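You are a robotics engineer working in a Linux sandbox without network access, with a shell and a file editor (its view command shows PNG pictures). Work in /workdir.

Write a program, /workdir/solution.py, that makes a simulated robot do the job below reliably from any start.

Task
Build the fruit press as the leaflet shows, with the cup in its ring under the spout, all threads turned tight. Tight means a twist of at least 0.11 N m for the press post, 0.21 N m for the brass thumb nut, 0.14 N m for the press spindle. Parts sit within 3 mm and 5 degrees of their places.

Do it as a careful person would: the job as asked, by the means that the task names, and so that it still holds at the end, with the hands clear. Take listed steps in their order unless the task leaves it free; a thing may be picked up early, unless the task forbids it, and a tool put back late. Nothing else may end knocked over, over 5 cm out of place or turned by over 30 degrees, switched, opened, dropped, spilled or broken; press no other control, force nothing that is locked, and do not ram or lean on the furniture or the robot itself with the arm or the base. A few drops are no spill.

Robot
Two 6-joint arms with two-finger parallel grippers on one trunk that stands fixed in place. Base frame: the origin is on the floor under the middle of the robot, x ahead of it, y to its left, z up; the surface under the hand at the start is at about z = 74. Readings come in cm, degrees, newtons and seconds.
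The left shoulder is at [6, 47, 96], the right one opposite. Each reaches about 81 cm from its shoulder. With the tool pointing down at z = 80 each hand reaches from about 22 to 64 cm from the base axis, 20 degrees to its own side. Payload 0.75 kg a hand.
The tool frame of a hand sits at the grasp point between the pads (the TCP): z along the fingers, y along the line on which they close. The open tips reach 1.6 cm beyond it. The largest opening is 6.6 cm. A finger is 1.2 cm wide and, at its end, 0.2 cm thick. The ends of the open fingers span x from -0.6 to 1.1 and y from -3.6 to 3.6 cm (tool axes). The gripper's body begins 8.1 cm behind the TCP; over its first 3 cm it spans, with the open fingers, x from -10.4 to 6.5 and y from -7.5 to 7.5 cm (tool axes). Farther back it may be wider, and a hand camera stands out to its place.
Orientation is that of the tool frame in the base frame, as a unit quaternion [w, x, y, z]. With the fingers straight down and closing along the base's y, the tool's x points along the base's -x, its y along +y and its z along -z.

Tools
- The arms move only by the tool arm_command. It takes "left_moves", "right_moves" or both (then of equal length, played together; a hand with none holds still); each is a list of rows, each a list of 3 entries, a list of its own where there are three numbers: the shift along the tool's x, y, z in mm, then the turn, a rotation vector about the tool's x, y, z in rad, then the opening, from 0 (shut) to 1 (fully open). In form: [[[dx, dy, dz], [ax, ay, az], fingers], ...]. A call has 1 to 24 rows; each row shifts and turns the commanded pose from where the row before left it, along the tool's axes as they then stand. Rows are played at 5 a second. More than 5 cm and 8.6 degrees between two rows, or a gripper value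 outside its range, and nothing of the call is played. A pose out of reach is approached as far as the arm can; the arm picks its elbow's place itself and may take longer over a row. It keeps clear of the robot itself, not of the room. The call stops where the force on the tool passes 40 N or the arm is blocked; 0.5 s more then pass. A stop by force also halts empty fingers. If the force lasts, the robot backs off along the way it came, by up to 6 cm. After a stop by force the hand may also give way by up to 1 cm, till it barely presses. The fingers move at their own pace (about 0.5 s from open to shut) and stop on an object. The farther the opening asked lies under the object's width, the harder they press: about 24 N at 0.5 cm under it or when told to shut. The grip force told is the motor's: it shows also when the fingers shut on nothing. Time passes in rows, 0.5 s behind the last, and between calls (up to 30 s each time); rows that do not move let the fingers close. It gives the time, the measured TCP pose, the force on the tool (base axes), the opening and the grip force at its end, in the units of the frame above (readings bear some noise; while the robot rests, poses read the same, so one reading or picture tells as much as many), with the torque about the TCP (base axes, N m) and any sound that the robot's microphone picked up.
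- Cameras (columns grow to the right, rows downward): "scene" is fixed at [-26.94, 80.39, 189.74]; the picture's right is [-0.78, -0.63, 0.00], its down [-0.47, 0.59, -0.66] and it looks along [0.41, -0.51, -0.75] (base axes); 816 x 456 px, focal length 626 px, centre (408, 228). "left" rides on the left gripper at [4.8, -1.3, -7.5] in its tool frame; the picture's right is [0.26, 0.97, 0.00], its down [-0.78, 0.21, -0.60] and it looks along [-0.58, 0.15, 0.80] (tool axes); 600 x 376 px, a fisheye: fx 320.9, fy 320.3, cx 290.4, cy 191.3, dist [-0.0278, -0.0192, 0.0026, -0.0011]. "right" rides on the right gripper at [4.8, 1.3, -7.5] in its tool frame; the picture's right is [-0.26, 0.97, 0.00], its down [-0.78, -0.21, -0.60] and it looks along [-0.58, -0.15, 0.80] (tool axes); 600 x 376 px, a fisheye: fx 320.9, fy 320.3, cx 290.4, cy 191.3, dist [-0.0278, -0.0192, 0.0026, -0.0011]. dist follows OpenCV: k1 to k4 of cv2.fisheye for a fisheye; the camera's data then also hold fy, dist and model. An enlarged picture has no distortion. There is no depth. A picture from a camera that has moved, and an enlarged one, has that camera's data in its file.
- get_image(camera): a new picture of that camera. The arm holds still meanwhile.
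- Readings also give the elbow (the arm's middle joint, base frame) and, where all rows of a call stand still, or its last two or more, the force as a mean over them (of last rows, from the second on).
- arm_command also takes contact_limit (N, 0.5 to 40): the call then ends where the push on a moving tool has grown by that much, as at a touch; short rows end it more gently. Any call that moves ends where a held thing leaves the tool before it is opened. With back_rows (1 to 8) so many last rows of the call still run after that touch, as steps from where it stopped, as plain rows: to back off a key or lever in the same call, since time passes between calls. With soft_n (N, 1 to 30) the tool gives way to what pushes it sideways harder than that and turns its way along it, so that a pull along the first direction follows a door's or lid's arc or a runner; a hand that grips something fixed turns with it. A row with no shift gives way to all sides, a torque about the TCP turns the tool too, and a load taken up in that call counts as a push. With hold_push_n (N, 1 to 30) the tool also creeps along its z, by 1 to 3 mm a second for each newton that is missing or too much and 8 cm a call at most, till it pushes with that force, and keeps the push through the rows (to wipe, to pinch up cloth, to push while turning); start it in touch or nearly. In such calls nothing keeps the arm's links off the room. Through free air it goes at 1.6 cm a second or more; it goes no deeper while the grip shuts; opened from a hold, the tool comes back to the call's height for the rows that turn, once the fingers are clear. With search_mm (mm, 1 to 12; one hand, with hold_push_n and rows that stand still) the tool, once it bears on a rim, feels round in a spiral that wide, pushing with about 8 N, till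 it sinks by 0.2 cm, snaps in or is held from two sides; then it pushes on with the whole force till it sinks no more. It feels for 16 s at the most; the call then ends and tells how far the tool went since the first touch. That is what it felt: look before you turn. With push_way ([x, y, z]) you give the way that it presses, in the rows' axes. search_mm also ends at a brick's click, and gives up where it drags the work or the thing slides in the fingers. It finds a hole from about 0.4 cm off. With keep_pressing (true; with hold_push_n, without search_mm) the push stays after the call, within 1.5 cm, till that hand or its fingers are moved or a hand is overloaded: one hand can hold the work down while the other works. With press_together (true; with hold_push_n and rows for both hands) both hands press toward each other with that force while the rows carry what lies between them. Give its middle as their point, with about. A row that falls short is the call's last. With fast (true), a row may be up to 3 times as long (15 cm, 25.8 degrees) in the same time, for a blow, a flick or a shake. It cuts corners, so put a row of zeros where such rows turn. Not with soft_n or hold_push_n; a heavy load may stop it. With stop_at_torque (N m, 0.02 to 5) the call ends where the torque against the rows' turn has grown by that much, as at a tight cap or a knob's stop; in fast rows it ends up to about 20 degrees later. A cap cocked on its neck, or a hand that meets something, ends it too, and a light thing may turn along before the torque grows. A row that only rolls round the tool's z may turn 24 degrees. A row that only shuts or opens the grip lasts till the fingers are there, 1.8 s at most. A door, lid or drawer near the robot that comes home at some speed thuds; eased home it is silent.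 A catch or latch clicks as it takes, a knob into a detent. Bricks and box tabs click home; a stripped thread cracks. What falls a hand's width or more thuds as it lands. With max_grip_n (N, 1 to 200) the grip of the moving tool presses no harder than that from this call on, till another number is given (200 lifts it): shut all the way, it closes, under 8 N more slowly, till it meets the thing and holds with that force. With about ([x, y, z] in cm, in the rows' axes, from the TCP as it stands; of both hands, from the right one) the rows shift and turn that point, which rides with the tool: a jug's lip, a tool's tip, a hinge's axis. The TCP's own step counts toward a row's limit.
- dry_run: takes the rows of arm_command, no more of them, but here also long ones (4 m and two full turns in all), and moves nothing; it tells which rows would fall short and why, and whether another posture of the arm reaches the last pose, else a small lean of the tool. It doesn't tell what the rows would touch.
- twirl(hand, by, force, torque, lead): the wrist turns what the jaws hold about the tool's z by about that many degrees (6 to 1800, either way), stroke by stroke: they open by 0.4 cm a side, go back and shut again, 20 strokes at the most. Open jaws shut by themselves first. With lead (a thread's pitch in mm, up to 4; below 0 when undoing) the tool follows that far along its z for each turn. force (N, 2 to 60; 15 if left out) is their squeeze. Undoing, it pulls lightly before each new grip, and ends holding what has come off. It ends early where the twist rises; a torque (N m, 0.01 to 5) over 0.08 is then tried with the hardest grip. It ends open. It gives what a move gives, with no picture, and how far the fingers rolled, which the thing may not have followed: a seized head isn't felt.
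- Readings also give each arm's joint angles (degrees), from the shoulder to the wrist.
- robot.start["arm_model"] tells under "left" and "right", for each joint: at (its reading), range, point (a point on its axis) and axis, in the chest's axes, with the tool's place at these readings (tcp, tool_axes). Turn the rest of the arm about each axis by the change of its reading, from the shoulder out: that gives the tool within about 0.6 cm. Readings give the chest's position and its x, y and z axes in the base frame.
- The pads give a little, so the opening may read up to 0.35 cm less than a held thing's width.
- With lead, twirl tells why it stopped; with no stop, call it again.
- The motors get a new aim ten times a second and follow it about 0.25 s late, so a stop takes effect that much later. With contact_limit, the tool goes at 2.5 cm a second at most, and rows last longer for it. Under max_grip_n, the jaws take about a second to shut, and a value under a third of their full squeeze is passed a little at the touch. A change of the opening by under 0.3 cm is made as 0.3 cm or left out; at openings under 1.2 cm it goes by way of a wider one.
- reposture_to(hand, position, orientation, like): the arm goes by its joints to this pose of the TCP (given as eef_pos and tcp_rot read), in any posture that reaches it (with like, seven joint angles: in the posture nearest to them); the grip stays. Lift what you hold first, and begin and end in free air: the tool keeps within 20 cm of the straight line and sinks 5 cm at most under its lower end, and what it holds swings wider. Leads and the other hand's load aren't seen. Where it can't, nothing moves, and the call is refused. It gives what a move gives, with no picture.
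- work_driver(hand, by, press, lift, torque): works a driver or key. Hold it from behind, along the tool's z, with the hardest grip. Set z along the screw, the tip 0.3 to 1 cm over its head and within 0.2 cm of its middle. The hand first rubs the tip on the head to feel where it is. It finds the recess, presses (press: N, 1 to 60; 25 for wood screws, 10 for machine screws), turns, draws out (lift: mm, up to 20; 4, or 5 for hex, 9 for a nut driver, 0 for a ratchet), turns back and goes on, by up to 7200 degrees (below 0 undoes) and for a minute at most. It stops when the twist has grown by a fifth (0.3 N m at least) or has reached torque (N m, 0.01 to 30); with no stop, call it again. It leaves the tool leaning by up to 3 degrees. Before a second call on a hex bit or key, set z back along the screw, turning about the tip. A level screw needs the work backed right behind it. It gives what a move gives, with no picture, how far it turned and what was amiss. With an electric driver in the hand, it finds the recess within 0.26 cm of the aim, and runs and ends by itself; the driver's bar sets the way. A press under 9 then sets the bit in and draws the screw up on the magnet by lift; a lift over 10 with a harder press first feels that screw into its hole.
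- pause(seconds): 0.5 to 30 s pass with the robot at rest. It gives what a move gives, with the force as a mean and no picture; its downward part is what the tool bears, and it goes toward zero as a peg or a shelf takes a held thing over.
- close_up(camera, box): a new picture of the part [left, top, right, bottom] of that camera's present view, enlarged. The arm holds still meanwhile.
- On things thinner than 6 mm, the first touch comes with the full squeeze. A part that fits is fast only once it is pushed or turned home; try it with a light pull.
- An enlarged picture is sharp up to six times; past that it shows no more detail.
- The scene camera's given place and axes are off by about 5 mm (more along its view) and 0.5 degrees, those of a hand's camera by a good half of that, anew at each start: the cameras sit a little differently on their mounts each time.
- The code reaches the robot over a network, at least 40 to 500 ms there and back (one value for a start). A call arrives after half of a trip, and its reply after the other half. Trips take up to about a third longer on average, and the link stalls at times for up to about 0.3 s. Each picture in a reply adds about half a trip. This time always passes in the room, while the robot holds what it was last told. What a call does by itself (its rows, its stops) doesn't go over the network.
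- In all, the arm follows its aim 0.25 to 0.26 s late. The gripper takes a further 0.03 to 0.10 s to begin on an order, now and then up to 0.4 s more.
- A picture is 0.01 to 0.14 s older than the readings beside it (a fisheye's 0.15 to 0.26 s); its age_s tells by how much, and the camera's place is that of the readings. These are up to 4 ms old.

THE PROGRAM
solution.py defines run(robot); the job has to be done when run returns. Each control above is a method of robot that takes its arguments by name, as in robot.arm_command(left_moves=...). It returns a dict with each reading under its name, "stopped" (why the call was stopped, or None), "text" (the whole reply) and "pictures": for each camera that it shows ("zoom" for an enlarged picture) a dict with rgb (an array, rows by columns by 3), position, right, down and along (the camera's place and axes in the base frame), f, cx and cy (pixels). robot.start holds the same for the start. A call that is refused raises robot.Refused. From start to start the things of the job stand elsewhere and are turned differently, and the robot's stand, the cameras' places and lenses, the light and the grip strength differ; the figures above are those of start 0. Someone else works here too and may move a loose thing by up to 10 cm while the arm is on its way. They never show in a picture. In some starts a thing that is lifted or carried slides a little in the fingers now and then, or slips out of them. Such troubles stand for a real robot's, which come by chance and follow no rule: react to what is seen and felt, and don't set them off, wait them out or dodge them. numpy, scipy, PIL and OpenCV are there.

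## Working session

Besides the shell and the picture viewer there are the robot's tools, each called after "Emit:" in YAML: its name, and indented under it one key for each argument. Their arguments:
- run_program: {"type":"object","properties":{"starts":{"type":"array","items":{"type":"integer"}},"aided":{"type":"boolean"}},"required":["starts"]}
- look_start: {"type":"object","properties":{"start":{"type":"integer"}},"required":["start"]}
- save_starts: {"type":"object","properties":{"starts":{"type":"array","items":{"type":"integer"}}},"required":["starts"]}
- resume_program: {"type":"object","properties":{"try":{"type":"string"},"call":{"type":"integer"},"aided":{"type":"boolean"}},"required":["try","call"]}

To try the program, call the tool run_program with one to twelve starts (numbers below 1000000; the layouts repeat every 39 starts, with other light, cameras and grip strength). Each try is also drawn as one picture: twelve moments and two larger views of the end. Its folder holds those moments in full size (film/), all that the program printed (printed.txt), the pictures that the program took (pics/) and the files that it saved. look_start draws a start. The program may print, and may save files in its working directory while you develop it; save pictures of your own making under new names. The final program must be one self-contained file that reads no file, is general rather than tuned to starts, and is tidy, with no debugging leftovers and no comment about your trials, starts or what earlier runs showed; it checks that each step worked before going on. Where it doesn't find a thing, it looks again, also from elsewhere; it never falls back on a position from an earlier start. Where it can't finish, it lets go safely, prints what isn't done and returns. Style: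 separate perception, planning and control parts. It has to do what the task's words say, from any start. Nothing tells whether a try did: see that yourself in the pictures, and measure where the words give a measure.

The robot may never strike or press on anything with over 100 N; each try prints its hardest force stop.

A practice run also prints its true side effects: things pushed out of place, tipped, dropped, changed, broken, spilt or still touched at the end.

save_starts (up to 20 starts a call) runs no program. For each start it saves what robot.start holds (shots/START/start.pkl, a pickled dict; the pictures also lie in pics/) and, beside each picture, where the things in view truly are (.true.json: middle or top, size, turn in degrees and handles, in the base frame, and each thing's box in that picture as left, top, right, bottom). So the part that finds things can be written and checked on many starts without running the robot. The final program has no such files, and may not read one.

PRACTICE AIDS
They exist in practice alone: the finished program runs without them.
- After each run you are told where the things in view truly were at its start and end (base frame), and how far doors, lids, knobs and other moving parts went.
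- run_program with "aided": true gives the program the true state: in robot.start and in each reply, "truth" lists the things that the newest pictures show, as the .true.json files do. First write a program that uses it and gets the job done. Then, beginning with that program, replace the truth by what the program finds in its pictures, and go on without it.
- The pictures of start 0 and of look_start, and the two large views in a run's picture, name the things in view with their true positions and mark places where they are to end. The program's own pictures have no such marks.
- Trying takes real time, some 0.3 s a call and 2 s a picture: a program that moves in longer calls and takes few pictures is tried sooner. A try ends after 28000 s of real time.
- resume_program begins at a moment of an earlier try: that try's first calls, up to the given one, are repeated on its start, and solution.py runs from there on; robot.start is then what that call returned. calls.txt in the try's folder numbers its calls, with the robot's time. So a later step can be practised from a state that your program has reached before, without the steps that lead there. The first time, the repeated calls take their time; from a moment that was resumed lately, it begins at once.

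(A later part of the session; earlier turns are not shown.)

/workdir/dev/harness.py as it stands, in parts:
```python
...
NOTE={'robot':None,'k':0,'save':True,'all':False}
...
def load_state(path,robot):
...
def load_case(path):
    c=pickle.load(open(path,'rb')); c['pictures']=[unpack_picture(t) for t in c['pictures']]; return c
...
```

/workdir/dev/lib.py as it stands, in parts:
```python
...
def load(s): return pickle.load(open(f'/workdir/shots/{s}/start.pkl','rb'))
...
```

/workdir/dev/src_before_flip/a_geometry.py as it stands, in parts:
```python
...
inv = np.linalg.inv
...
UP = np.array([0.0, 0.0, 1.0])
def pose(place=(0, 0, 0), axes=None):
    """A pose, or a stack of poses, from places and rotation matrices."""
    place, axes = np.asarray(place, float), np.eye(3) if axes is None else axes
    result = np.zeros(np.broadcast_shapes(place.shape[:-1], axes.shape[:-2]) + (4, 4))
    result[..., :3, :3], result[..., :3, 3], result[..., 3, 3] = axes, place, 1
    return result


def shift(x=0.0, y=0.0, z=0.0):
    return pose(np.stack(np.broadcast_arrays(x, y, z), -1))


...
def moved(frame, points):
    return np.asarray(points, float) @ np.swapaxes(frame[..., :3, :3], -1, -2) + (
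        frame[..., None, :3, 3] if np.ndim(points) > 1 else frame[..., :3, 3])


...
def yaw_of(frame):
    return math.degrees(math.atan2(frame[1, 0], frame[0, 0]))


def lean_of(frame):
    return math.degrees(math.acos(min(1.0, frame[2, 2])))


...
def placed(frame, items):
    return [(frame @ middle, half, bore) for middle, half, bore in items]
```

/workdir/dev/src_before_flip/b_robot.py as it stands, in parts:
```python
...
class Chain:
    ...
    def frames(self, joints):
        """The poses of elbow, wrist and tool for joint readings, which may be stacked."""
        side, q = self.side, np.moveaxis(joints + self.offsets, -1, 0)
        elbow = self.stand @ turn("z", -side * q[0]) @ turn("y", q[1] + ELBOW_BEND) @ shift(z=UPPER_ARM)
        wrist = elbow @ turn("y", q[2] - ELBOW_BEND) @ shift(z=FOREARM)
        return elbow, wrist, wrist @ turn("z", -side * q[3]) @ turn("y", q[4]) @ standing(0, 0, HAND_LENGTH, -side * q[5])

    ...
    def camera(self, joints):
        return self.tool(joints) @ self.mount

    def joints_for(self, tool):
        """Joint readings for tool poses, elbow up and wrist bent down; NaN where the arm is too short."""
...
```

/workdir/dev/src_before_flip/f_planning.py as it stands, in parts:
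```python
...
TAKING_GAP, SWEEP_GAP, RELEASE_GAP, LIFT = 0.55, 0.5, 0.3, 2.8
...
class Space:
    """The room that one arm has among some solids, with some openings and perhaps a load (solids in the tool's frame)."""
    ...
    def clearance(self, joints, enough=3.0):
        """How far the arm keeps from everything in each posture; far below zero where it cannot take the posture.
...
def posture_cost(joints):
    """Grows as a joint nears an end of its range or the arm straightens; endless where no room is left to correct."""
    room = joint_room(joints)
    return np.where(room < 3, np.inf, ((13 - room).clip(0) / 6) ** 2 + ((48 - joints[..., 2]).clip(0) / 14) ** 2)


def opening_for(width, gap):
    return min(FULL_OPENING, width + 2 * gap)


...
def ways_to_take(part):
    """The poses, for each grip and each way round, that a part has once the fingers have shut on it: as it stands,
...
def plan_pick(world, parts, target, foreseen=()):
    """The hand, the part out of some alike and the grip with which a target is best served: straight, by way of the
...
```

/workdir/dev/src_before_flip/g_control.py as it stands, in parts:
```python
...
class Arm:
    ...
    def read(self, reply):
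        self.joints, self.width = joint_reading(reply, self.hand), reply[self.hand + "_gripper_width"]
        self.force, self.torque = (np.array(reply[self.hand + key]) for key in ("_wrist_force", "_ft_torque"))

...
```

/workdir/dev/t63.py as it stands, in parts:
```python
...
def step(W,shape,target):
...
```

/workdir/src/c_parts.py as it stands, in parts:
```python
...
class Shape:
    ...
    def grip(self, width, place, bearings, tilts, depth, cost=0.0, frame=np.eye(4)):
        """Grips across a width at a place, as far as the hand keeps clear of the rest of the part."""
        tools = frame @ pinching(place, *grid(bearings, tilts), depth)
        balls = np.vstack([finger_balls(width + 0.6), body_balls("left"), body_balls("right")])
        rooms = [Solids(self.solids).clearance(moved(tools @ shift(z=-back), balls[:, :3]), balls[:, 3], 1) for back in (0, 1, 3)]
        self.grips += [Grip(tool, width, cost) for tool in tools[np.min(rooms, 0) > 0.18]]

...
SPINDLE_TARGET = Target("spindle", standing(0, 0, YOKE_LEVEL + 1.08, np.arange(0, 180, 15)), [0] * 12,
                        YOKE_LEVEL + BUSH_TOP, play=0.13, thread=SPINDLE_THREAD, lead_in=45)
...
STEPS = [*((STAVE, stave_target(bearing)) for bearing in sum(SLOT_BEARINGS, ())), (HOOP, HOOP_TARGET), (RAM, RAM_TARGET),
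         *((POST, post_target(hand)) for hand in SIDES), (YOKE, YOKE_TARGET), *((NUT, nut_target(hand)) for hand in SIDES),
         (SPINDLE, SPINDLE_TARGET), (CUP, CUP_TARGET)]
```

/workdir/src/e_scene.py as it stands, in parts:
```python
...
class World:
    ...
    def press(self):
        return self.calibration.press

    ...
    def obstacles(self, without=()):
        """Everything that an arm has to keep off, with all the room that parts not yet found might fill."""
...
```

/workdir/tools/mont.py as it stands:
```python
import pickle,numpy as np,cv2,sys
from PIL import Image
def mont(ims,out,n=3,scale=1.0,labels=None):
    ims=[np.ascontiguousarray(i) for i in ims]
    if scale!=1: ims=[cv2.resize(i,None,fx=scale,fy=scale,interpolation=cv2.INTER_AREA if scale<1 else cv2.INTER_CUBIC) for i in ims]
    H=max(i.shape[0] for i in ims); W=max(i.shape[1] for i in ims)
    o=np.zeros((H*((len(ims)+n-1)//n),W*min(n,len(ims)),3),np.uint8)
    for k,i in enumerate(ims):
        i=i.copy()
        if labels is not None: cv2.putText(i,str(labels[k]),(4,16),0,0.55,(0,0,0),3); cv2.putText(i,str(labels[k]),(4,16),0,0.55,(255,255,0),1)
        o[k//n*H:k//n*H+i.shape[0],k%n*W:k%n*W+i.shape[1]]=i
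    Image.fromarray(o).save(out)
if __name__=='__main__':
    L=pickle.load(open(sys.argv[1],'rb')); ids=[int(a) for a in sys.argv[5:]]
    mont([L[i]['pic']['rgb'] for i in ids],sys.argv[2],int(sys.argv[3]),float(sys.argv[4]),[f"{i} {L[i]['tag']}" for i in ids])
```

```bash
cd /workdir && grep -n -i "spindle\|trouble" runs/045_start225/notes.txt | head -50; cat runs/045_start225/printed.txt | tail -20; ls runs/045_start225/show | grep -i spindle
```

```text
30:[77] search spindle supports=[0.06 0.55]
33:[81] measure spindle left support=0.52 seen=224 err=[-0.3  -0.02 -0.15  0.73  2.08 -0.98]
34:[81] measure spindle left support=0.52 seen=224 err=[-0.3  -0.02 -0.15  0.73  2.08 -0.98]
35:[81] measure spindle left support=0.52 seen=224 err=[-0.   -0.   -0.    0.05 -0.04 -0.05]
36:[81] measure spindle left support=0.52 seen=224 err=[-0.   -0.   -0.    0.05 -0.04 -0.05]
628:[910] measure spindle left support=0.48 seen=219 err=[-0.03 -0.23 -0.06 -0.68 -0.08  0.6 ]
629:[910] measure spindle left support=0.48 seen=219 err=[-0.03 -0.23 -0.06 -0.68 -0.08  0.6 ]
630:[910] measure spindle left support=0.48 seen=220 err=[ 0.1   0.24  0.02  1.03 -0.23  0.08]
631:[910] measure spindle left support=0.48 seen=220 err=[ 0.1   0.24  0.02  1.03 -0.23  0.08]
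632:[910] trouble no hand can grip the spindle 
633:[914] measure spindle left support=0.48 seen=221 err=[ 0.07  0.13  0.02 -0.14 -0.   -2.37]
634:[914] measure spindle left support=0.48 seen=221 err=[ 0.07  0.13  0.02 -0.14 -0.   -2.37]
635:[914] measure spindle left support=0.47 seen=221 err=[-0.02 -0.01 -0.    0.37  0.28  1.33]
636:[914] measure spindle left support=0.47 seen=221 err=[-0.02 -0.01 -0.    0.37  0.28  1.33]
637:[914] trouble no hand can grip the spindle 
638:[918] measure spindle left support=0.46 seen=221 err=[-0.01 -0.11 -0.05 -0.96  0.06  5.62]
639:[918] measure spindle left support=0.46 seen=221 err=[-0.01 -0.11 -0.05 -0.96  0.06  5.62]
640:[918] measure spindle left support=0.46 seen=221 err=[-0.   -0.    0.   -0.08  0.11 -0.41]
641:[918] measure spindle left support=0.46 seen=221 err=[-0.   -0.    0.   -0.08  0.11 -0.41]
642:[918] trouble no hand can grip the spindle 
643:[922] measure spindle left support=0.49 seen=220 err=[-0.07 -0.06  0.01  0.29 -0.26 -3.01]
644:[922] measure spindle left support=0.49 seen=220 err=[-0.07 -0.06  0.01  0.29 -0.26 -3.01]
645:[922] measure spindle left support=0.50 seen=220 err=[ 0.02  0.02  0.01  0.84 -0.46 -1.25]
646:[922] measure spindle left support=0.50 seen=220 err=[ 0.02  0.02  0.01  0.84 -0.46 -1.25]
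647:[922] trouble no hand can grip the spindle 
648:[926] measure spindle left support=0.48 seen=222 err=[ 0.08  0.11  0.02  0.09 -0.32  0.48]
649:[926] measure spindle left support=0.48 seen=222 err=[ 0.08  0.11  0.02  0.09 -0.32  0.48]
650:[926] measure spindle left support=0.49 seen=223 err=[ 0.    0.02  0.    0.06 -0.    0.08]
651:[926] measure spindle left support=0.49 seen=223 err=[ 0.    0.02  0.    0.06 -0.    0.08]
652:[926] trouble no hand can grip the spindle 
653:[930] measure spindle left support=0.47 seen=219 err=[ 0.03 -0.12 -0.   -0.62  0.26  1.51]
654:[930] measure spindle left support=0.47 seen=219 err=[ 0.03 -0.12 -0.   -0.62  0.26  1.51]
655:[930] measure spindle left support=0.45 seen=220 err=[-0.12 -0.17 -0.    0.21  0.17 -2.07]
656:[930] measure spindle left support=0.45 seen=220 err=[-0.12 -0.17 -0.    0.21  0.17 -2.07]
survey 164; s54 41; s18 32; s-18 41; s-54 46; s-90 42; s-126 42; s-162 38; s162 40; s126 54; s90 42; hoop 72; ram 53; leftpost 273; rightpost 347; yoke 113; leftnut 370; rightnut 326; 
 FAIL spindle 910 Again: no hand can grip the spindle.

 FAIL spindle 914 Again: no hand can grip the spindle.

 FAIL spindle 918 Again: no hand can grip the spindle.

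 FAIL spindle 922 Again: no hand can grip the spindle.

 FAIL spindle 926 Again: no hand can grip the spindle.

 FAIL spindle 930 Not done, since no hand can grip the spindle: spindle, cup.

calls 934 cpu 118
0081_measure_spindle_left.jpg
0910_measure_spindle_left.jpg
0914_measure_spindle_left.jpg
0918_measure_spindle_left.jpg
0922_measure_spindle_left.jpg
0926_measure_spindle_left.jpg
0930_measure_spindle_left.jpg
```

View /workdir/runs/045_start225/show/0910_measure_spindle_left.jpg

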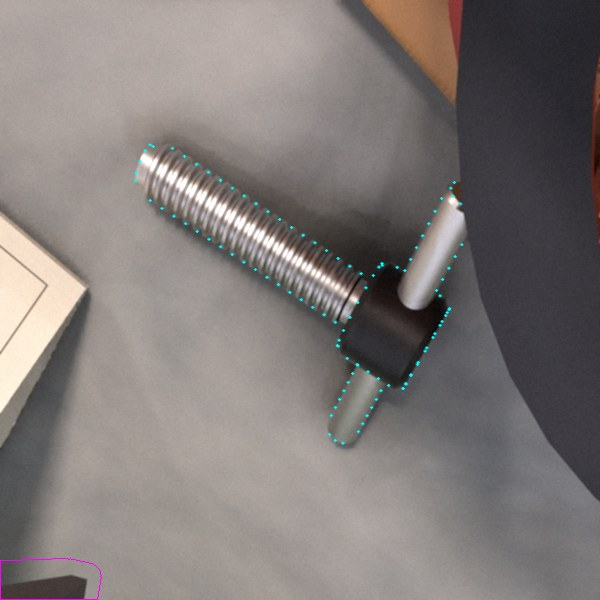

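```bash
cd /workdir && cat dev/lib.py | head -50; cat dev/t82.py; cat dev/t81.py; sed -n 1,460p src/c_parts.py | grep -n "SPINDLE\|def \|^class " 
```

```text
"""dev: loads the src modules into one namespace, plus drawing helpers"""
import glob,sys,pickle,json,time
sys.path.insert(0,'/workdir/tools')
for _f in sorted(glob.glob('/workdir/src/*.py')): exec(compile(open(_f).read(),_f,'exec'))
from mont import mont
np.set_printoptions(suppress=True,linewidth=200,precision=2)
def load(s): return pickle.load(open(f'/workdir/shots/{s}/start.pkl','rb'))
def truth(s,cam='scene'): return json.load(open(glob.glob(f'/workdir/shots/{s}/pics/*{cam}.true.json')[0]))
def draw(pic,items,s=1.0,colour=(0,255,255),crop=None):
    im=cv2.resize(pic.rgb,None,fx=s,fy=s,interpolation=cv2.INTER_CUBIC); allu=[]
    for shape,frame in items:
        P=shape.outline(moved(inv(frame),pic.camera[:3,3]))[0]; P=P[pic.shows(frame,P,shape.solids)]
        for u in (pic.pixels(moved(inv(pic.camera)@frame,P))+0.5)*s-0.5:
            cv2.circle(im,tuple(np.round(u*16).astype(int)),12,colour,-1,cv2.LINE_AA,4); allu.append(u)
    cs,_=cv2.findContours(cv2.resize(pic.covered,None,fx=s,fy=s),cv2.RETR_EXTERNAL,cv2.CHAIN_APPROX_SIMPLE); cv2.drawContours(im,cs,-1,(255,0,255),1)
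    if crop and allu:
        c=np.mean([np.min(allu,0),np.max(allu,0)],0); im=cv2.getRectSubPix(im,(crop,crop),tuple(map(float,np.round(c)+.5*(1-crop%2))))
    return im
exec(open('/workdir/dev/harness.py').read())
def run_pictures(folder,cal,upto=10**9):
    out=[]
    for i,(n,kw,e) in enumerate(read_calls(folder)[:upto]):
        if 'left_joint angles' in e: last=e
        if n=='close_up' and kw['camera'] in SIDES:
            h=kw['camera']; p=Picture(unpack(e)['pictures']['zoom']); p.hand,p.joints,p.n,p.reply=h,joint_reading(last,h),i+1,last
            p.camera=cal.chains[h].camera(p.joints); p.robot_solids=[]; p.anchored=None; p.loads=[]
            for sign in (1,-1): p.cover(moved(inv(cal.chains[h].mount), finger_corners(last[h+'_gripper_width'], sign, (1.7, -4.4, -5.6))), 0.012 * p.focal)
            out.append(p)
    return out

def calibrated(name):
    mounts,press,S=pickle.load(open('/workdir/dev/sight2.pkl','rb'))[name]; cal=Calibration(mounts); cal.expect(press[:2,3],2)
    for s in S: cal.add(*s[:4])
    return cal
exec(open('/workdir/dev/t63.py').read().split("if __name__")[0])
for s in map(int,sys.argv[1:]):
    W=world(s); r=[]
    for part,t in ((W.spindle,SPINDLE_TARGET),(W.cup,CUP_TARGET)):
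        if moved(inv(W.press)@part.pose,part.shape.middle)[0]>0 and barred_later(W,part,t):
            t0=time.time(); pk=plan_pick(W,[part],t); W.take_out(part,None); spot=plan_rest(W,DRAWN[pk.hand],part,pk.grip,t); part.pose=spot
            r.append((part.name,pk.hand,round(pk.cost,1),None if spot is None else (inv(W.press)@spot)[:3,3].round(0),round(plan_pick(W,[part],t).cost,1),'%.0fs'%(time.time()-t0)))
    for part,t in ((W.yoke,YOKE_TARGET),(W.hoop,HOOP_TARGET)):
        t0=time.time(); pk=plan_pick(W,[part],t); old=part.pose; W.take_out(part,None); spot=plan_rest(W,DRAWN[pk.hand],part,pk.grip,t); part.pose=old
        r.append((part.name,None if spot is None else (inv(W.press)@spot)[:2,3].round(0),'%.0fs'%(time.time()-t0)))
    print(s,r,flush=True)
exec(open('/workdir/dev/t63.py').read().split("if __name__")[0])
print(len(SPINDLE.grips))
for s in map(int,sys.argv[1:]):
    W=world(s)
    for k in (0,1):
        t=time.time(); a=plan_pick(W,[W.spindle],SPINDLE_TARGET); T=W.spindle.pose@a.variant@a.grip.tool
        print(s,k,'%s %.1f gap %.2f'%(a.hand,a.cost,a.gap),moved(a.grip.tool,(.3,0,1.15)).round(1),'z',T[:3,2].round(2),'y',T[:3,1].round(2),DRAWN[a.hand].joints_for(T).round(0),'%.1fs'%(time.time()-t))
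        for shape,t in STEPS[:-2]*(1-k): W.build_in(W.supply(shape)[0],t.home,t)
9:def rectangle(x, y):
13:def polygon(apothem, count):
18:def both(half):
22:def balls_in(solids):
37:def leaning(height, raised):
49:class Shape:
55:    def __init__(self, spacing, period=360, weight=0.0, least_support=0.45, telltale=None):
62:    def _add(self, points, ways, sign, key, frame):
66:    def line(self, start, end, sign=0, key=False, frame=np.eye(4)):
72:    def loop(self, corners, z, sign=0, key=False, frame=np.eye(4)):
76:    def circle(self, radius, z, sign=0, key=False, frame=np.eye(4), span=180):
82:    def box(self, x, y, z, key=False, frame=np.eye(4)):
89:    def side(self, radius, z, bore=0.0, frame=np.eye(4), sign=0):
93:    def rod(self, radius, z, bore=0.0, key=False, frame=np.eye(4)):
100:    def paint(self, colour, corners, z):
103:    def grip(self, width, place, bearings, tilts, depth, cost=0.0, frame=np.eye(4)):
110:    def joined(self, others):
121:    def laid(self, rest):
128:    def corners(self):
132:    def keys(self):
140:    def middle(self):
143:    def outline(self, eye):
163:def base_shape():
197:def stave_shape():
220:def stave_rack_shape():
227:def ram_shape():
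244:def cup_shape():
259:def hoop_shape():
277:def yoke_shape():
299:def post_rack_shape():
306:def post_shape():
319:def nut_shape():
336:def spindle_shape(shine=0):
362:def leaflet_shape():
375:def room_solids(press):
384:SPINDLE, LEAFLET = spindle_shape(), leaflet_shape()
385:SPINDLE_SEAT = shift(z=0.5)
396:SPINDLE_THREAD = Thread(None, 4, 0.6, 0.14, 0.3)
401:class Target(namedtuple("Target", "name seats costs mouth hover play thread lead_in", defaults=[UP, 0.1, None, 0])):
407:    def home(self):
411:    def on_stud(self):
415:    def slides(self):
418:    def way_out(self, frame):
422:    def within(self, press):
425:    def holds(self, shape, frame):
434:def stave_target(bearing):
439:def post_target(hand):
443:def nut_target(hand):
451:SPINDLE_TARGET = Target("spindle", standing(0, 0, YOKE_LEVEL + 1.08, np.arange(0, 180, 15)), [0] * 12,
452:                        YOKE_LEVEL + BUSH_TOP, play=0.13, thread=SPINDLE_THREAD, lead_in=45)
458:         (SPINDLE, SPINDLE_TARGET), (CUP, CUP_TARGET)]
```

```bash
cd /workdir && export OMP_NUM_THREADS=1 OPENBLAS_NUM_THREADS=1; sed -n 330,460p src/c_parts.py; cat > dev/t120.py <<'EOF'
exec(open('/workdir/dev/lib.py').read())
NOTE['save']=False
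for st in ('77_','101_','906_','910_'):
    job=load_state(glob.glob('runs/045_start225/state/'+st+'*')[0],None); W=job.world
    p=W.spindle
    print(st,(inv(W.press)@p.pose)[:3,3].round(1),moved(inv(W.press)@p.pose,p.shape.middle).round(1),'leaflet',None if W.leaflet.pose is None else (inv(W.press)@W.leaflet.pose)[:3,3].round(1))
    a=plan_pick(W,[p],SPINDLE_TARGET); print('  now',a.cost,a.hand)
    before = itertools.takewhile(lambda step: step[1] is not SPINDLE_TARGET, STEPS)
    built = [solid for shape, earlier in before for solid in placed(W.press @ earlier.home, shape.solids)]
    a=plan_pick(W,[p],SPINDLE_TARGET,built); print('  later',a.cost,a.hand)
EOF
python dev/t120.py
```

```text
    shape.paint("brass", polygon(0.8, 4), 1.5)
    shape.grip(3.0, (0, 0, 1.05), [0], TOP_TILTS, 0.5)
    shape.grip(3.0, (0, 0, 0.85), [0], UNDER_TILTS, 0.45, RESCUE)
    return shape


def spindle_shape(shine=0):
    """With shine, the metal is taken to be brighter than the shade that surrounds it on the bench."""
    shape = Shape(0.4, 180, weight=0.8, least_support=0.35)
    shape.side(0.68, (0.15, 6.9), sign=shine)
    shape.circle(0.48, 0)
    shape.side(1.29, (6.95, 9.05), sign=-shine)
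    for z in (6.9, 9.1):
        shape.circle(1.17, z)
    for side in (1, -1):
        shape.side(0.49, (1.3, 4.13), frame=shift(z=BAR_HEIGHT) @ turn("y", side * 90), sign=shine)
        shape.circle(0.42, 4.17, frame=shift(z=BAR_HEIGHT) @ turn("y", side * 90))
    for z in (7.5, 8.5):
        shape.paint("dark", [(x, 0) for x in both(0.6)], z)
    if shine:
        shape.paint("metal", [(x, 0) for x in (*both(2.4), *both(3.4))], BAR_HEIGHT)
        shape.spots += [("metal", z * UP) for z in (1, 2.5, 4, 5.5)]
        return shape
    shape.grip(2.6, (0, 0, BAR_HEIGHT + 0.15), np.arange(-30, 31, 15), TOP_TILTS, 1.1)
    for z, cost in ((5.4, 0.7), (4.0, 1.2), (2.6, 2.5)):
        shape.grip(1.4, (0, 0, z), np.arange(0, 180, 15), ALL_TILTS, 0.45, cost)
    shape.grip(1.0, (0, 0, 3.0), np.arange(0, 180, 15), ALL_TILTS, 0.4, 3.0, shift(z=BAR_HEIGHT) @ turn("y", 90))
    shape.lying, shape.rests = spindle_shape(shine=1), [shift(-5, 0, 0.65) @ turn("y", 85) @ turn("z", 90)]
    shape.stance = shape.rests[0]
    return shape


def leaflet_shape():
    shape, lean = Shape(1.5), turn("y", 30)
    shape.solids += [block((0, 0.3), both(21), (0, 29.7), lean), block((6, 17), both(21), (0, 10))]
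    for z in (0, 29.7):
        shape.line((0, -21, z), (0, 21, z), key=True, frame=lean)
    for y in both(21):
        shape.line((0, y, 0), (0, y, 29.7), frame=lean)
    for z in (0.8, 28.9):
        shape.spots += [("paper", moved(lean, (0, y, z))) for y in (-20.3, -15, -10, -5, 0, 20.3)]
    shape.spots += [("paper", moved(lean, (0, y, 15))) for y in both(20.4)]
    return shape


def room_solids(press):
    """The bench, the robot's own platform and the low walls that stand to the left of the press and behind it."""
    x, y = press[:2, 3]
    return [block((x - 21.6, 200), both(200), (0, TABLE - 0.15)), PLATFORM,
            block((-100, 200), (y + 65.5, y + 78), (0, WALL_TOP)), block((x + 53, x + 66), both(200), (0, WALL_TOP))]


BASE, STAVE, STAVE_RACK, RAM, CUP = base_shape(), stave_shape(), stave_rack_shape(), ram_shape(), cup_shape()
HOOP, YOKE, POST_RACK, POST, NUT = hoop_shape(), yoke_shape(), post_rack_shape(), post_shape(), nut_shape()
SPINDLE, LEAFLET = spindle_shape(), leaflet_shape()
SPINDLE_SEAT = shift(z=0.5)
STAVE_SEATS = [shift(4.2 * i, 2.8 * j, 0.8) for j in (1, -1) for i in range(-2, 3)]
POST_SEATS = [shift(10.5 * side, 0, 2.8) for side in (1, -1)]
NUT_SEATS = [shift(5.6 * side, 0, 2.8) for side in (1, -1)]

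# How a round part is held for turning. A thread: turns from its first to its end, cm a turn, N m when tight, and how
# far above its end a tight part may be seen.
Hold = namedtuple("Hold", "width height depth")
Thread = namedtuple("Thread", "hold turns pitch twist leeway")
POST_THREAD = Thread(Hold(1.8, 10.3, 0.8), 4, 0.125, 0.11, 0.07)
NUT_THREAD = Thread(Hold(3.0, 1.05, 0.5), 6.5, 0.125, 0.21, 0.22)
SPINDLE_THREAD = Thread(None, 4, 0.6, 0.14, 0.3)
STAVE_TOP, YOKE_LEVEL = TRAY_FLOOR + STAVE_LENGTH, LUG_TOP + POST_SHOULDER
POST_TOP = LUG_TOP + POST_LENGTH


class Target(namedtuple("Target", "name seats costs mouth hover play thread lead_in", defaults=[UP, 0.1, None, 0])):
    """Where a part is to go in the press: the poses at which it may be let go and their costs, the height at which it
    first meets the press, the shift from there to where it hovers, by how much it may miss the mouth, its thread and
    how far that has to be turned before the part stays on it."""

    @property
    def home(self):
        return self.seats[0] @ shift(z=-self.thread.turns * self.thread.pitch if self.thread else 0)

    @property
    def on_stud(self):
        return bool(self.thread and self.thread.hold)

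    @property
    def slides(self):
        return bool(self.hover[0])

    def way_out(self, frame):
        """The shift that takes a part from a pose by its seat to where it hovers."""
        return self.hover + UP * max(0, self.mouth - frame[2, 3])

    def within(self, press):
        return self._replace(seats=[press @ seat for seat in self.seats], mouth=self.mouth + press[2, 3])

    def holds(self, shape, frame):
        """Whether a part with this pose sits in its place, or on the thread that leads there."""
        offs = inv(self.seats[0]) @ frame @ shape.symmetries
        off = offs[gap_between(np.eye(4), offs)[1].argmin()]
        askew = gap_between(np.eye(4), off)[1] if shape.period and not self.thread else lean_of(off)
        centred = norm(off[:2, 3]) < (0.2 if self.slides else 0.26)
        return centred and askew < 5 and (self.home - self.seats[0])[2, 3] - 0.3 < off[2, 3] < 0.25


def stave_target(bearing):
    seat = turn("z", bearing) @ shift(SLOT_RADIUS, 0, TRAY_FLOOR)
    return Target(f"stave at {bearing} degrees", [seat, shift(z=1.15) @ seat], [0, 0.5], SLOT_TOP, play=0.12)


def post_target(hand):
    return Target(f"{hand} post", [shift(0, SIDES[hand] * STUD_SPAN, LUG_TOP + 0.5)], [0], STUD_TOP, thread=POST_THREAD)


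def nut_target(hand):
    seat = shift(0, SIDES[hand] * STUD_SPAN, YOKE_LEVEL + YOKE_HEIGHT + 0.8)
    return Target(f"{hand} nut", [seat], [0], POST_TOP, thread=NUT_THREAD)


HOOP_TARGET = Target("hoop", shift(z=STAVE_TOP - np.array([1.35, 0.4])), [0, 0], STAVE_TOP, play=0.15)
RAM_TARGET = Target("ram", [shift(z=TRAY_FLOOR)], [0], SLOT_TOP, 9.8 * UP, 0.13)
YOKE_TARGET = Target("yoke", [standing(0, 0, YOKE_LEVEL, 90)], [0], POST_TOP)
SPINDLE_TARGET = Target("spindle", standing(0, 0, YOKE_LEVEL + 1.08, np.arange(0, 180, 15)), [0] * 12,
                        YOKE_LEVEL + BUSH_TOP, play=0.13, thread=SPINDLE_THREAD, lead_in=45)
CUP_TARGET = Target("cup", [shift(RING_PLACE, 0, BOARD_TOP)], [0], BOARD_TOP, np.array([-3.0, 0, 1.0]), 0.13)

# The leaflet's steps, in its order.
STEPS = [*((STAVE, stave_target(bearing)) for bearing in sum(SLOT_BEARINGS, ())), (HOOP, HOOP_TARGET), (RAM, RAM_TARGET),
         *((POST, post_target(hand)) for hand in SIDES), (YOKE, YOKE_TARGET), *((NUT, nut_target(hand)) for hand in SIDES),
         (SPINDLE, SPINDLE_TARGET), (CUP, CUP_TARGET)]


77_ [16.4 -8.9  0.4] [15.5 -4.4  0.8] leaflet [ 21.6 -29.7   0.1]
  now 26.801675565746475 left
  later inf left
101_ [16.7 -8.9  0.3] [15.6 -4.5  0.7] leaflet [ 21.6 -29.7   0.1]
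  now inf left
  later inf left
906_ [16.7 -9.   0.3] [15.6 -4.5  0.7] leaflet [ 21.6 -29.7   0.1]
  now inf left
  later inf left
910_ [16.7 -9.   0.3] [15.6 -4.6  0.7] leaflet [ 21.6 -29.7   0.1]
  now inf left
  later inf left
```

```bash
cd /workdir && export OMP_NUM_THREADS=1 OPENBLAS_NUM_THREADS=1; sed -n 1,48p src/c_parts.py; sed -n 100,110p src/c_parts.py; sed -n 155,197p src/c_parts.py; cat src/b_robot.py | sed -n 1,123p
```

```text
# ======================================================================================================================
# The parts, each in a frame at the middle of its underside
# ======================================================================================================================

TABLE, WALL_TOP = 74.0, 115.5
PLATFORM = block((-30, 17.4), (-63, 63), (0, 83.6))


def rectangle(x, y):
    return np.array([(x[0], y[0]), (x[1], y[0]), (x[1], y[1]), (x[0], y[1])], float)


def polygon(apothem, count):
    angles = np.arange(count) * 2 * np.pi / count
    return np.c_[np.cos(angles), np.sin(angles)] * apothem / np.cos(np.pi / count)


def both(half):
    return -half, half


def balls_in(solids):
    """Balls that roughly fill some solids."""
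    balls = []
    for middle, half, bore in solids:
        if bore > 0 or (bore == 0 and half[0] > 1.5 * half[2]):
            radius = max(0.45, min(half[2], (half[0] - bore) / 2))
            rim = half[0] - min(radius, (half[0] - bore) / 2)
            spots = [(*at, z) for at in polygon(rim, 14) * np.cos(np.pi / 14) for z in {*both(max(0, half[2] - radius))}]
        else:
            radius = half.min()
            spots = itertools.product(*(np.linspace(*both(h - radius), math.ceil(min(12, h / radius - 0.1))) for h in half))
        balls += [(*moved(middle, spot), radius) for spot in spots]
    return np.array(balls).reshape(-1, 4)


def leaning(height, raised):
    """The ways in which fingers that come a little from one side tip a part as they shut on it at some height."""
    return [shift(z=raised) @ turn("x", lean) @ shift(z=-height) for lean in (*both(7), *both(11))]


Grip = namedtuple("Grip", "tool width cost")
ALL_TILTS, TOP_TILTS, UNDER_TILTS = np.arange(-130, 131, 10), np.r_[-60:0:10, 0:66:5], np.arange(70, 291, 10)

# The cost of a grip that serves only to take up a part that has fallen over.
RESCUE = 6.0


    def paint(self, colour, corners, z):
        self.spots += [(colour, np.array([*corner, z])) for corner in corners]

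    def grip(self, width, place, bearings, tilts, depth, cost=0.0, frame=np.eye(4)):
        """Grips across a width at a place, as far as the hand keeps clear of the rest of the part."""
        tools = frame @ pinching(place, *grid(bearings, tilts), depth)
        balls = np.vstack([finger_balls(width + 0.6), body_balls("left"), body_balls("right")])
        rooms = [Solids(self.solids).clearance(moved(tools @ shift(z=-back), balls[:, :3]), balls[:, 3], 1) for back in (0, 1, 3)]
        self.grips += [Grip(tool, width, cost) for tool in tools[np.min(rooms, 0) > 0.18]]

    def joined(self, others):

BOARD_TOP, TRAY_FLOOR, LUG_TOP, SLOT_TOP, STUD_TOP = 1.2, 5.68, 6.98, 7.49, 8.1
SLOT_RADIUS, STUD_SPAN, RING_PLACE = 5.9, 10.8, -12.2
SLOT_BEARINGS = (54, 18, -18, -54, -90), (-126, -162, 162, 126, 90)
STAVE_HALF, STAVE_LENGTH = (0.5, 1.45), 9.8
POST_SHOULDER, POST_LENGTH, YOKE_HEIGHT, BUSH_TOP, BAR_HEIGHT = 11.2, 13.8, 1.55, 2.0, 8.07


def base_shape():
    shape = Shape(0.7)
    shape.circle(8.79, 6.99, key=True, span=165)
    shape.circle(8.38, 6.99, -1, span=165)
    shape.circle(8.78, 4.98, span=165)
    shape.loop(polygon(6.84, 10), SLOT_TOP, 1, key=True)
    shape.loop(polygon(5.05, 10), SLOT_TOP, -1, key=True)
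    shape.loop(polygon(5.05, 10), TRAY_FLOOR, 1)
    for bearing in sum(SLOT_BEARINGS, ()):
        shape.loop(rectangle((5.364, 6.433), both(1.495)), SLOT_TOP, -1, frame=turn("z", bearing))
        shape.solids.append(block((5.05, 6.84), both(1.9), (TRAY_FLOOR, SLOT_TOP), turn("z", bearing)))
    shape.loop(rectangle((-15.87, 9.89), both(13.4)), BOARD_TOP - 0.03, key=True)
    shape.circle(2.99, BOARD_TOP, -1, key=True, frame=shift(RING_PLACE))
    shape.circle(3.3, BOARD_TOP, 1, frame=shift(RING_PLACE))
    for side in (1, -1):
        for x in both(1.43):
            shape.line((x, side * 8.8, 6.85), (x, side * 12.32, 6.85), key=True)
            shape.line((x, side * 8.8, 5.17), (x, side * 12.32, 5.17))
        shape.line((-1.43, side * 12.32, 6.85), (1.43, side * 12.32, 6.85), key=True)
        shape.solids.append(block(both(1.43), (side * 8.4, side * 12.32), (5.17, 6.85)))
        shape.side(0.36, (LUG_TOP, STUD_TOP), frame=shift(y=side * STUD_SPAN))
        shape.circle(0.3, STUD_TOP, frame=shift(y=side * STUD_SPAN))
        for y in (1.33, 0.97):
            shape.line((-8.8, side * y, 6.65), (-11.2, side * y, 6.65))
        for x in (-14.45, 8.46):
            shape.circle(0.41, BOARD_TOP + 0.1, frame=shift(x, side * 11.97))
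        shape.paint("red", [(0, side * 9.5), (-10, side * 0.6)], LUG_TOP)
        shape.paint("wood", [(-14, side * 9), (-9, side * 11), (-14, side * 5), (7, side * 11)], BOARD_TOP)
    shape.solids += [tube(8.79, (5.0, 6.99), 8.38), tube(8.79, (5.0, TRAY_FLOOR)), tube(6.5, (BOARD_TOP, 5.0)),
                     block((-11.2, -8.6), both(1.33), (5.0, 6.65)), block((-15.87, 9.89), both(13.4), (0, BOARD_TOP - 0.03))]
    shape.paint("red", [*polygon(3, 8), *polygon(1.2, 4)], TRAY_FLOOR + 0.8)
    return shape


def stave_shape():
# ======================================================================================================================
# The robot's build
# ======================================================================================================================

SIDES = {"left": 1, "right": -1}
UPPER_ARM, ELBOW_BEND, FOREARM, HAND_LENGTH = 30.594, 11.31, 30.0, 19.97
JOINT_RANGE = np.array([[-170, -98, 24, -169, 6, -169], [170, 70, 172, 169, 123, 169]], float)
FULL_OPENING, FINGER_TIP, PAD_MIDDLE = 6.6, 1.6, 0.3


class Chain:
    """The build of one arm. Its joints, its camera and its stand may be off their drawing by a little."""

    def __init__(self, hand, mount):
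        self.hand, self.side, self.stated_mount = hand, SIDES[hand], mount
        self.adjust(np.zeros(18))

    def adjust(self, errors):
        self.offsets, self.mount = errors[:6], self.stated_mount @ from_twist(errors[6:12])
        self.stand = shift(6.0, 47.0 * self.side, 96.0) @ from_twist(errors[12:])
        return self

    def frames(self, joints):
        """The poses of elbow, wrist and tool for joint readings, which may be stacked."""
        side, q = self.side, np.moveaxis(joints + self.offsets, -1, 0)
        elbow = self.stand @ turn("z", -side * q[0]) @ turn("y", q[1] + ELBOW_BEND) @ shift(z=UPPER_ARM)
        wrist = elbow @ turn("y", q[2] - ELBOW_BEND) @ shift(z=FOREARM)
        return elbow, wrist, wrist @ turn("z", -side * q[3]) @ turn("y", q[4]) @ standing(0, 0, HAND_LENGTH, -side * q[5])

    def tool(self, joints):
        return self.frames(joints)[2]

    def camera(self, joints):
        return self.tool(joints) @ self.mount

    def joints_for(self, tool):
        """Joint readings for tool poses, elbow up and wrist bent down; NaN where the arm is too short."""
        side, tool = self.side, inv(self.stand) @ tool
        x, y, z = np.moveaxis(tool[..., :3, 3] - HAND_LENGTH * tool[..., :3, 2], -1, 0)
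        cosine = (x * x + y * y + z * z - UPPER_ARM ** 2 - FOREARM ** 2) / (2 * UPPER_ARM * FOREARM)
        bend = np.arccos(np.where(np.abs(cosine) <= 1, cosine, np.nan))
        rise = np.arctan2(np.hypot(x, y), z) - np.arctan2(FOREARM * np.sin(bend), UPPER_ARM + FOREARM * np.cos(bend))
        swing = np.arctan2(y, x)
        rest = turn("y", -np.degrees(rise + bend)) @ turn("z", -np.degrees(swing)) @ tool
        joints = [-side * swing, rise, bend, -side * np.arctan2(rest[..., 1, 2], rest[..., 0, 2]),
                  np.arccos(rest[..., 2, 2].clip(-1, 1)), -side * np.arctan2(rest[..., 2, 1], -rest[..., 2, 0])]
        return np.degrees(np.stack(joints, -1)) + [0, -ELBOW_BEND, ELBOW_BEND, 0, 0, 0] - self.offsets

    def jacobian(self, joints):
        """The tool's twist, in its own axes, for a degree of each joint."""
        return to_twist(inv(self.tool(joints)) @ self.tool(joints + 0.01 * np.eye(6))).T / 0.01

    def bearing_to(self, place):
        return math.degrees(math.atan2(*(place[:2] - self.stand[:2, 3])[::-1]))

    def solids(self, joints, opening):
        elbow, wrist, tool = self.frames(joints)
        return [tube(5.0, (-UPPER_ARM, 3), frame=elbow), tube(3.6, (-FOREARM, 3), frame=wrist),
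                *placed(tool, hand_solids(opening))]


DRAWN = {hand: Chain(hand, np.eye(4)) for hand in SIDES}


def joint_room(joints):
    """How many degrees the joint that is nearest to an end of its range has left."""
    return np.nan_to_num(np.minimum(joints - JOINT_RANGE[0], JOINT_RANGE[1] - joints), nan=-99).min(-1)


def pointing(place, bearing=0.0, tilt=0.0, roll=0.0):
    """A tool pose: fingers down, swung out by tilt toward the bearing, then rolled about themselves."""
    return pose(place) @ turn("z", bearing) @ turn("y", 180 - np.asarray(tilt)) @ turn("z", roll)


def pinching(place, bearing, tilt, depth):
    """A tool pose like pointing, with the place between the pads at some depth from their tips."""
    return pointing(place, bearing, tilt) @ shift(-PAD_MIDDLE, 0, np.subtract(depth, FINGER_TIP))


def finger_section(z):
    """A finger's range across (x) and outward from half the opening (y) at a place along it."""
    along = [-7.5, -5.6, -4.4, FINGER_TIP]
    return [np.interp(z, along, ends) for ends in
            ([-1.9, -2.5, -2.6, -0.25], [1.9, 2.6, 2.6, 0.85], [0.6, 0.6, 0.5, 0.0], [2.5, 2.5, 2.45, 0.2])]


def finger_corners(opening, sign, stations):
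    sections = [(z, finger_section(z)) for z in stations]
    return np.array([(x, sign * (opening / 2 + y), z) for z, ends in sections for x in ends[:2] for y in ends[2:]])


def finger_balls(opening):
    """Balls (x, y, z, radius) that fill both fingers."""
    balls = []
    for z in (1.5, 1.1, 0.5, -0.2, -1.1, -2.2, -3.4, -4.7, -6.3):
        left, right, inner, outer = finger_section(z)
        radius = (outer - inner) / 2 + 0.02
        balls += [(x, sign * (opening + inner + outer) / 2, z, radius)
                  for x in np.linspace(left + 0.8 * radius, right - 0.8 * radius, 3) for sign in (1, -1)]
    return np.array(balls)


def body_balls(hand):
    """Balls that fill the gripper's rail, its camera, the bracket opposite and the wrist."""
    rail = [(x, y, -8.8, 1.55) for x in (-0.8, 0.8) for y in np.linspace(-6.4, 6.4, 8)]
    camera = [(5.4, -1.3 * SIDES[hand], -8.4, 1.3), (3.2, -1.3 * SIDES[hand], -8.8, 0.8)]
    bracket = [(-8.4, -0.9, -11.6, 2.3), (-8.4, 0.9, -11.6, 2.3), (-5.0, 0, -12.3, 1.6), (-2.8, 0, -9.8, 1.5)]
    corners = [(-10, y, z, 0.45) for y in (-1.8, 1.8) for z in (-10, -13.2)]
    corners += [(x, y, -7.9, 0.45) for x in (-1.5, 1.5) for y in (-7.1, 7.1)]
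    return np.array(rail + camera + bracket + corners + [(-0.8, 0, -11.8, 3.0), (0, 0, -15, 3.7), (0, 0, -19.5, 3.6)])


def hand_solids(opening, wider=0.0):
    """Solids round a hand, in its tool's frame, whose fingers may open wider."""
    solids = [tube(3.8, (-HAND_LENGTH - 2, -9)), block((-10.4, -2), (-2.3, 2.3), (-13.7, -9.3)),
              block((-2.0, 2.0), (-7.6, 7.6), (-10, -7.3)), block((2, 6.5), (-2.4, 2.4), (-9.5, -7.2))]
    for near, far in itertools.pairwise((FINGER_TIP, 0.8, -0.2, -1.5, -3, -7.3)):
        left, right, _, outer = finger_section(max(far, -4.4))
        solids += [block((left, right), (sign * opening / 2, sign * ((opening + wider) / 2 + outer)), (far, near))
                   for sign in (1, -1)]
    return solids
```

```bash
cd /workdir && export OMP_NUM_THREADS=1 OPENBLAS_NUM_THREADS=1; cat > dev/t121.py <<'EOF'
exec(open('/workdir/dev/lib.py').read())
NOTE['save']=False
job=load_state(glob.glob('runs/045_start225/state/101_*')[0],None); W=job.world
p=W.spindle; shape=p.shape
print(W.press[:3,3], 'yaw',yaw_of(p.pose),p.pose.round(2))
for q in W.loose: print(q.name,(inv(W.press)@q.pose)[:3,3].round(1),round(yaw_of(q.pose)))
for hand,chain in W.calibration.chains.items():
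  rows=[]
  for wi,way in enumerate(ways_to_take(p)):
    tools=way.frames@np.array([g.tool for g in shape.grips])[:,None]
    postures=[chain.joints_for(tools@shift(z=-b)) for b in (0,2,5)]
    ends=[postures[0],postures[2],chain.joints_for(pose(LIFT*UP)@tools)]
    pc=np.max([posture_cost(j) for j in ends],0)
    for k,t in zip(*np.nonzero(np.isfinite(pc))):
        g=shape.grips[k]
        sp=Space(chain,W.obstacles([p]),[opening_for(g.width,x) for x in (0,way.gap)])
        cl=sp.clearance(np.array([j[k,t] for j in postures]),0.6)
        rows.append((cl.min(),pc[k,t],wi,k,t,180-lean_of(tools[k,t]),postures[0][k,t],cl,moved(g.tool,(.3,0,1.15))))
  rows.sort(key=lambda r:-r[0]); print(hand,len(rows))
  for r in rows[:12]: print('  cl %.2f pc %.1f way %d k %d t %d tilt %.0f'%r[:6],r[6].round(0),r[7].round(2),r[8].round(1))
EOF
python dev/t121.py
```

```text
[51.19 15.54 74.  ] yaw -164.4334222432987 [[-0.95  0.18 -0.25 67.99]
 [-0.26 -0.05  0.96  6.7 ]
 [ 0.16  0.98  0.09 74.3 ]
 [ 0.    0.    0.    1.  ]]
stave rack [ 1.7 27.5 -0. ] 95
post rack [ -4.2 -35.1  -0.2] 92
hoop [  9.5 -26.1  -0.1] 170
ram [-13.3  37.4  -0.3] 0
yoke [-13.6 -38.   -0.1] 102
cup [16.  39.9  0. ] 0
leaflet [ 21.6 -29.7   0.1] 2
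spindle [16.7 -8.9  0.3] -164
left 418
  cl -0.54 pc 2.7 way 2 k 689 t 1 tilt 40 [22. 67. 45. 29. 32. 37.] [-0.54  0.6   0.6 ] [ 3.  -0.   8.1]
  cl -0.63 pc 1.7 way 4 k 689 t 1 tilt 40 [24. 65. 50. 17. 27. 57.] [-0.63 -0.    0.06] [ 3.  -0.   8.1]
  cl -0.67 pc 2.5 way 6 k 688 t 1 tilt 39 [22. 66. 46. 26. 32. 54.] [-0.67  0.35  0.6 ] [ 3.  -0.   8.1]
  cl -0.83 pc 1.8 way 2 k 809 t 0 tilt 41 [20. 65. 48. 47. 50. 22.] [-0.65 -0.6  -0.83] [3.  0.  8.1]
  cl -0.86 pc 1.4 way 1 k 788 t 0 tilt 26 [25. 64. 44. 21. 51. 26.] [-0.86 -0.71 -0.  ] [3.  0.  8.1]
  cl -0.94 pc 1.2 way 4 k 787 t 0 tilt 24 [26. 63. 44. 16. 50. 57.] [-0.94 -0.87 -0.59] [3.  0.  8.1]
  cl -0.98 pc 2.0 way 3 k 833 t 0 tilt 54 [ 17.  65.  54.  69.  49. -17.] [-0.98 -0.68  0.6 ] [3.  0.  8.1]
  cl -0.99 pc 2.7 way 1 k 668 t 1 tilt 55 [ 18.  67.  54.  76.  30. -16.] [-0.99 -0.95  0.6 ] [ 3.  -0.   8.1]
  cl -1.02 pc 1.5 way 3 k 811 t 0 tilt 40 [20. 64. 48. 46. 49. -0.] [-0.32 -1.02 -0.96] [3.  0.  8.1]
  cl -1.06 pc 0.4 way 5 k 789 t 0 tilt 31 [25. 61. 52. 27. 42.  4.] [-1.06 -0.67 -0.57] [3.  0.  8.1]
  cl -1.09 pc 2.9 way 6 k 786 t 0 tilt 26 [24. 66. 39. 24. 56. 58.] [-1.09 -0.91 -0.19] [3.  0.  8.1]
  cl -1.15 pc 1.2 way 3 k 766 t 0 tilt 23 [30. 63. 44.  1. 50. 27.] [-1.15 -0.98 -0.14] [3.  0.  8.1]
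right 0
```

```bash
cd /workdir && export OMP_NUM_THREADS=1 OPENBLAS_NUM_THREADS=1; cat dev/t63.py | head -40; cat > dev/t122.py <<'EOF'
exec(open('/workdir/dev/lib.py').read())
NOTE['save']=False
sp=pickle.load(open('dev/spindles.pkl','rb')); print(sp[30])
job=load_state(glob.glob('runs/045_start225/state/101_*')[0],None); W=job.world
p=W.spindle; shape=p.shape; P=p.pose
for f in sorted(glob.glob('runs/045_start225/cases/*spindle*')):
    c=load_case(f); print(f[-26:],[ (q.camera[:3,3]-moved(P,shape.middle)).round(0) for q in c['pictures']], c['out'][:3,3].round(2), c['out'][2,:3].round(2))
for dz in (0,.2,.35,.5):
    p.pose=shift(z=dz)@P
    a=plan_pick(W,[p],SPINDLE_TARGET); print(dz,a.cost,a.hand,moved(a.grip.tool,(.3,0,1.15)).round(1))
EOF
python dev/t122.py
```

```text
exec(open('/workdir/dev/lib.py').read())
NOTE['save']=False
B=pickle.load(open('dev/bases.pkl','rb')); LAY=pickle.load(open('dev/layouts.pkl','rb'))
class Cal: pass
def world(s):
    c=Cal(); c.press=standing(*B[s][:2,3],74); c.chains=DRAWN; W=World(c); put_truth(W,LAY[s]); W.surveyed=True; W.leaflet.pose=c.press@shift(25,-28,0)
    W.spindle.pose=W.post_rack.pose@SPINDLE_SEAT@turn('z',90)
    for f in glob.glob('/workdir/runs/035_*start%d'%s)+glob.glob('/workdir/runs/035_*_%d'%s):
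        g=glob.glob(f+'/state/*survey*')
        if g:
            O=load_state(g[0],None).world
            if O.spindle.pose is not None: W.spindle.pose=O.spindle.pose
            if O.leaflet.pose is not None: W.leaflet.pose=O.leaflet.pose
    if os.path.exists('dev/spindles.pkl'): W.spindle.pose=pickle.load(open('dev/spindles.pkl','rb')).get(s,W.spindle.pose)
    return W
def step(W,shape,target):
    out=''; held=None
    for attempt in range(6):
        if held is None:
            pk=plan_pick(W,W.supply(shape),target)
            if not np.isfinite(pk.cost): return out+'NOGRIP'
            out+='%s%.0f'%(pk.hand[0],pk.cost); part=pk.part; held=(pk.hand,pk.grip); W.take_out(part,None)
        hand,grip=held; T=target.within(W.press)
        c=putting_costs(DRAWN[hand],W.obstacles(),shape,[grip],T)[0].min()
        if c<=AWKWARD:
            W.build_in(part,target.home,target); return out+('' if len(out)<3 else '=%.0f'%c)
        o=other_hand(hand); costs=putting_costs(DRAWN[o],W.obstacles(),shape,shape.grips,T).min((1,2))
        met=meeting(DRAWN[hand],DRAWN[o],grip,shape,np.where(costs<AWKWARD-1,costs,np.inf),W.obstacles())
        if met: held=(o,met[2]); out+='>H'; continue
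        spot=plan_rest(W,DRAWN[hand],part,grip,target)
        if spot is None:
            costs=np.array([g.cost for g in shape.grips]); met=meeting(DRAWN[hand],DRAWN[o],grip,shape,np.where(costs<AWKWARD-1,costs,np.inf),W.obstacles())
            if met: spot=plan_rest(W,DRAWN[o],part,met[2],target); out+='>h'
        if spot is None: return out+'NOREST'
        part.pose=spot; held=None; out+='>R%s'%(inv(W.press)@spot)[:2,3].round(0)
    return out+'LOOP'
if __name__=='__main__':
  for s in map(int,sys.argv[1:]):
    W=world(s); r=[]; t0=time.process_time(); worst=0
    for k,(shape,target) in enumerate(STEPS):
[[-0.96  0.19 -0.22 67.88]
 [-0.23 -0.03  0.97  7.01]
 [ 0.17  0.98  0.08 74.68]
 [ 0.    0.    0.    1.  ]]
es/0081_placed_spindle.pkl [array([-7.,  2., 16.]), array([-9.,  8., 30.])] [67.99  6.7  74.3 ] [0.16 0.98 0.09]
es/0910_placed_spindle.pkl [array([-7.,  6., 23.]), array([-15.,  -2.,  29.])] [67.94  6.64 74.32] [0.17 0.98 0.08]
es/0914_placed_spindle.pkl [array([-7.,  6., 23.]), array([-15.,  -2.,  29.])] [67.91  6.64 74.45] [0.16 0.98 0.08]
es/0918_placed_spindle.pkl [array([-7.,  6., 23.]), array([-15.,  -2.,  29.])] [67.92  6.61 74.34] [0.24 0.96 0.1 ]
es/0922_placed_spindle.pkl [array([-7.,  6., 23.]), array([-15.,  -2.,  29.])] [67.95  6.63 74.29] [0.17 0.98 0.08]
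es/0926_placed_spindle.pkl [array([-7.,  6., 23.]), array([-15.,  -2.,  28.])] [67.89  6.63 74.43] [0.18 0.98 0.07]
es/0930_placed_spindle.pkl [array([-7.,  6., 22.]), array([-15.,  -2.,  28.])] [67.91  6.66 74.12] [0.17 0.98 0.08]
0 inf left [-0.4  0.2  7.7]
0.2 inf left [-0.4  0.2  7.7]
0.35 inf left [-0.4  0.2  7.7]
0.5 22.50716788122075 left [ 3.  -0.   8.1]
```

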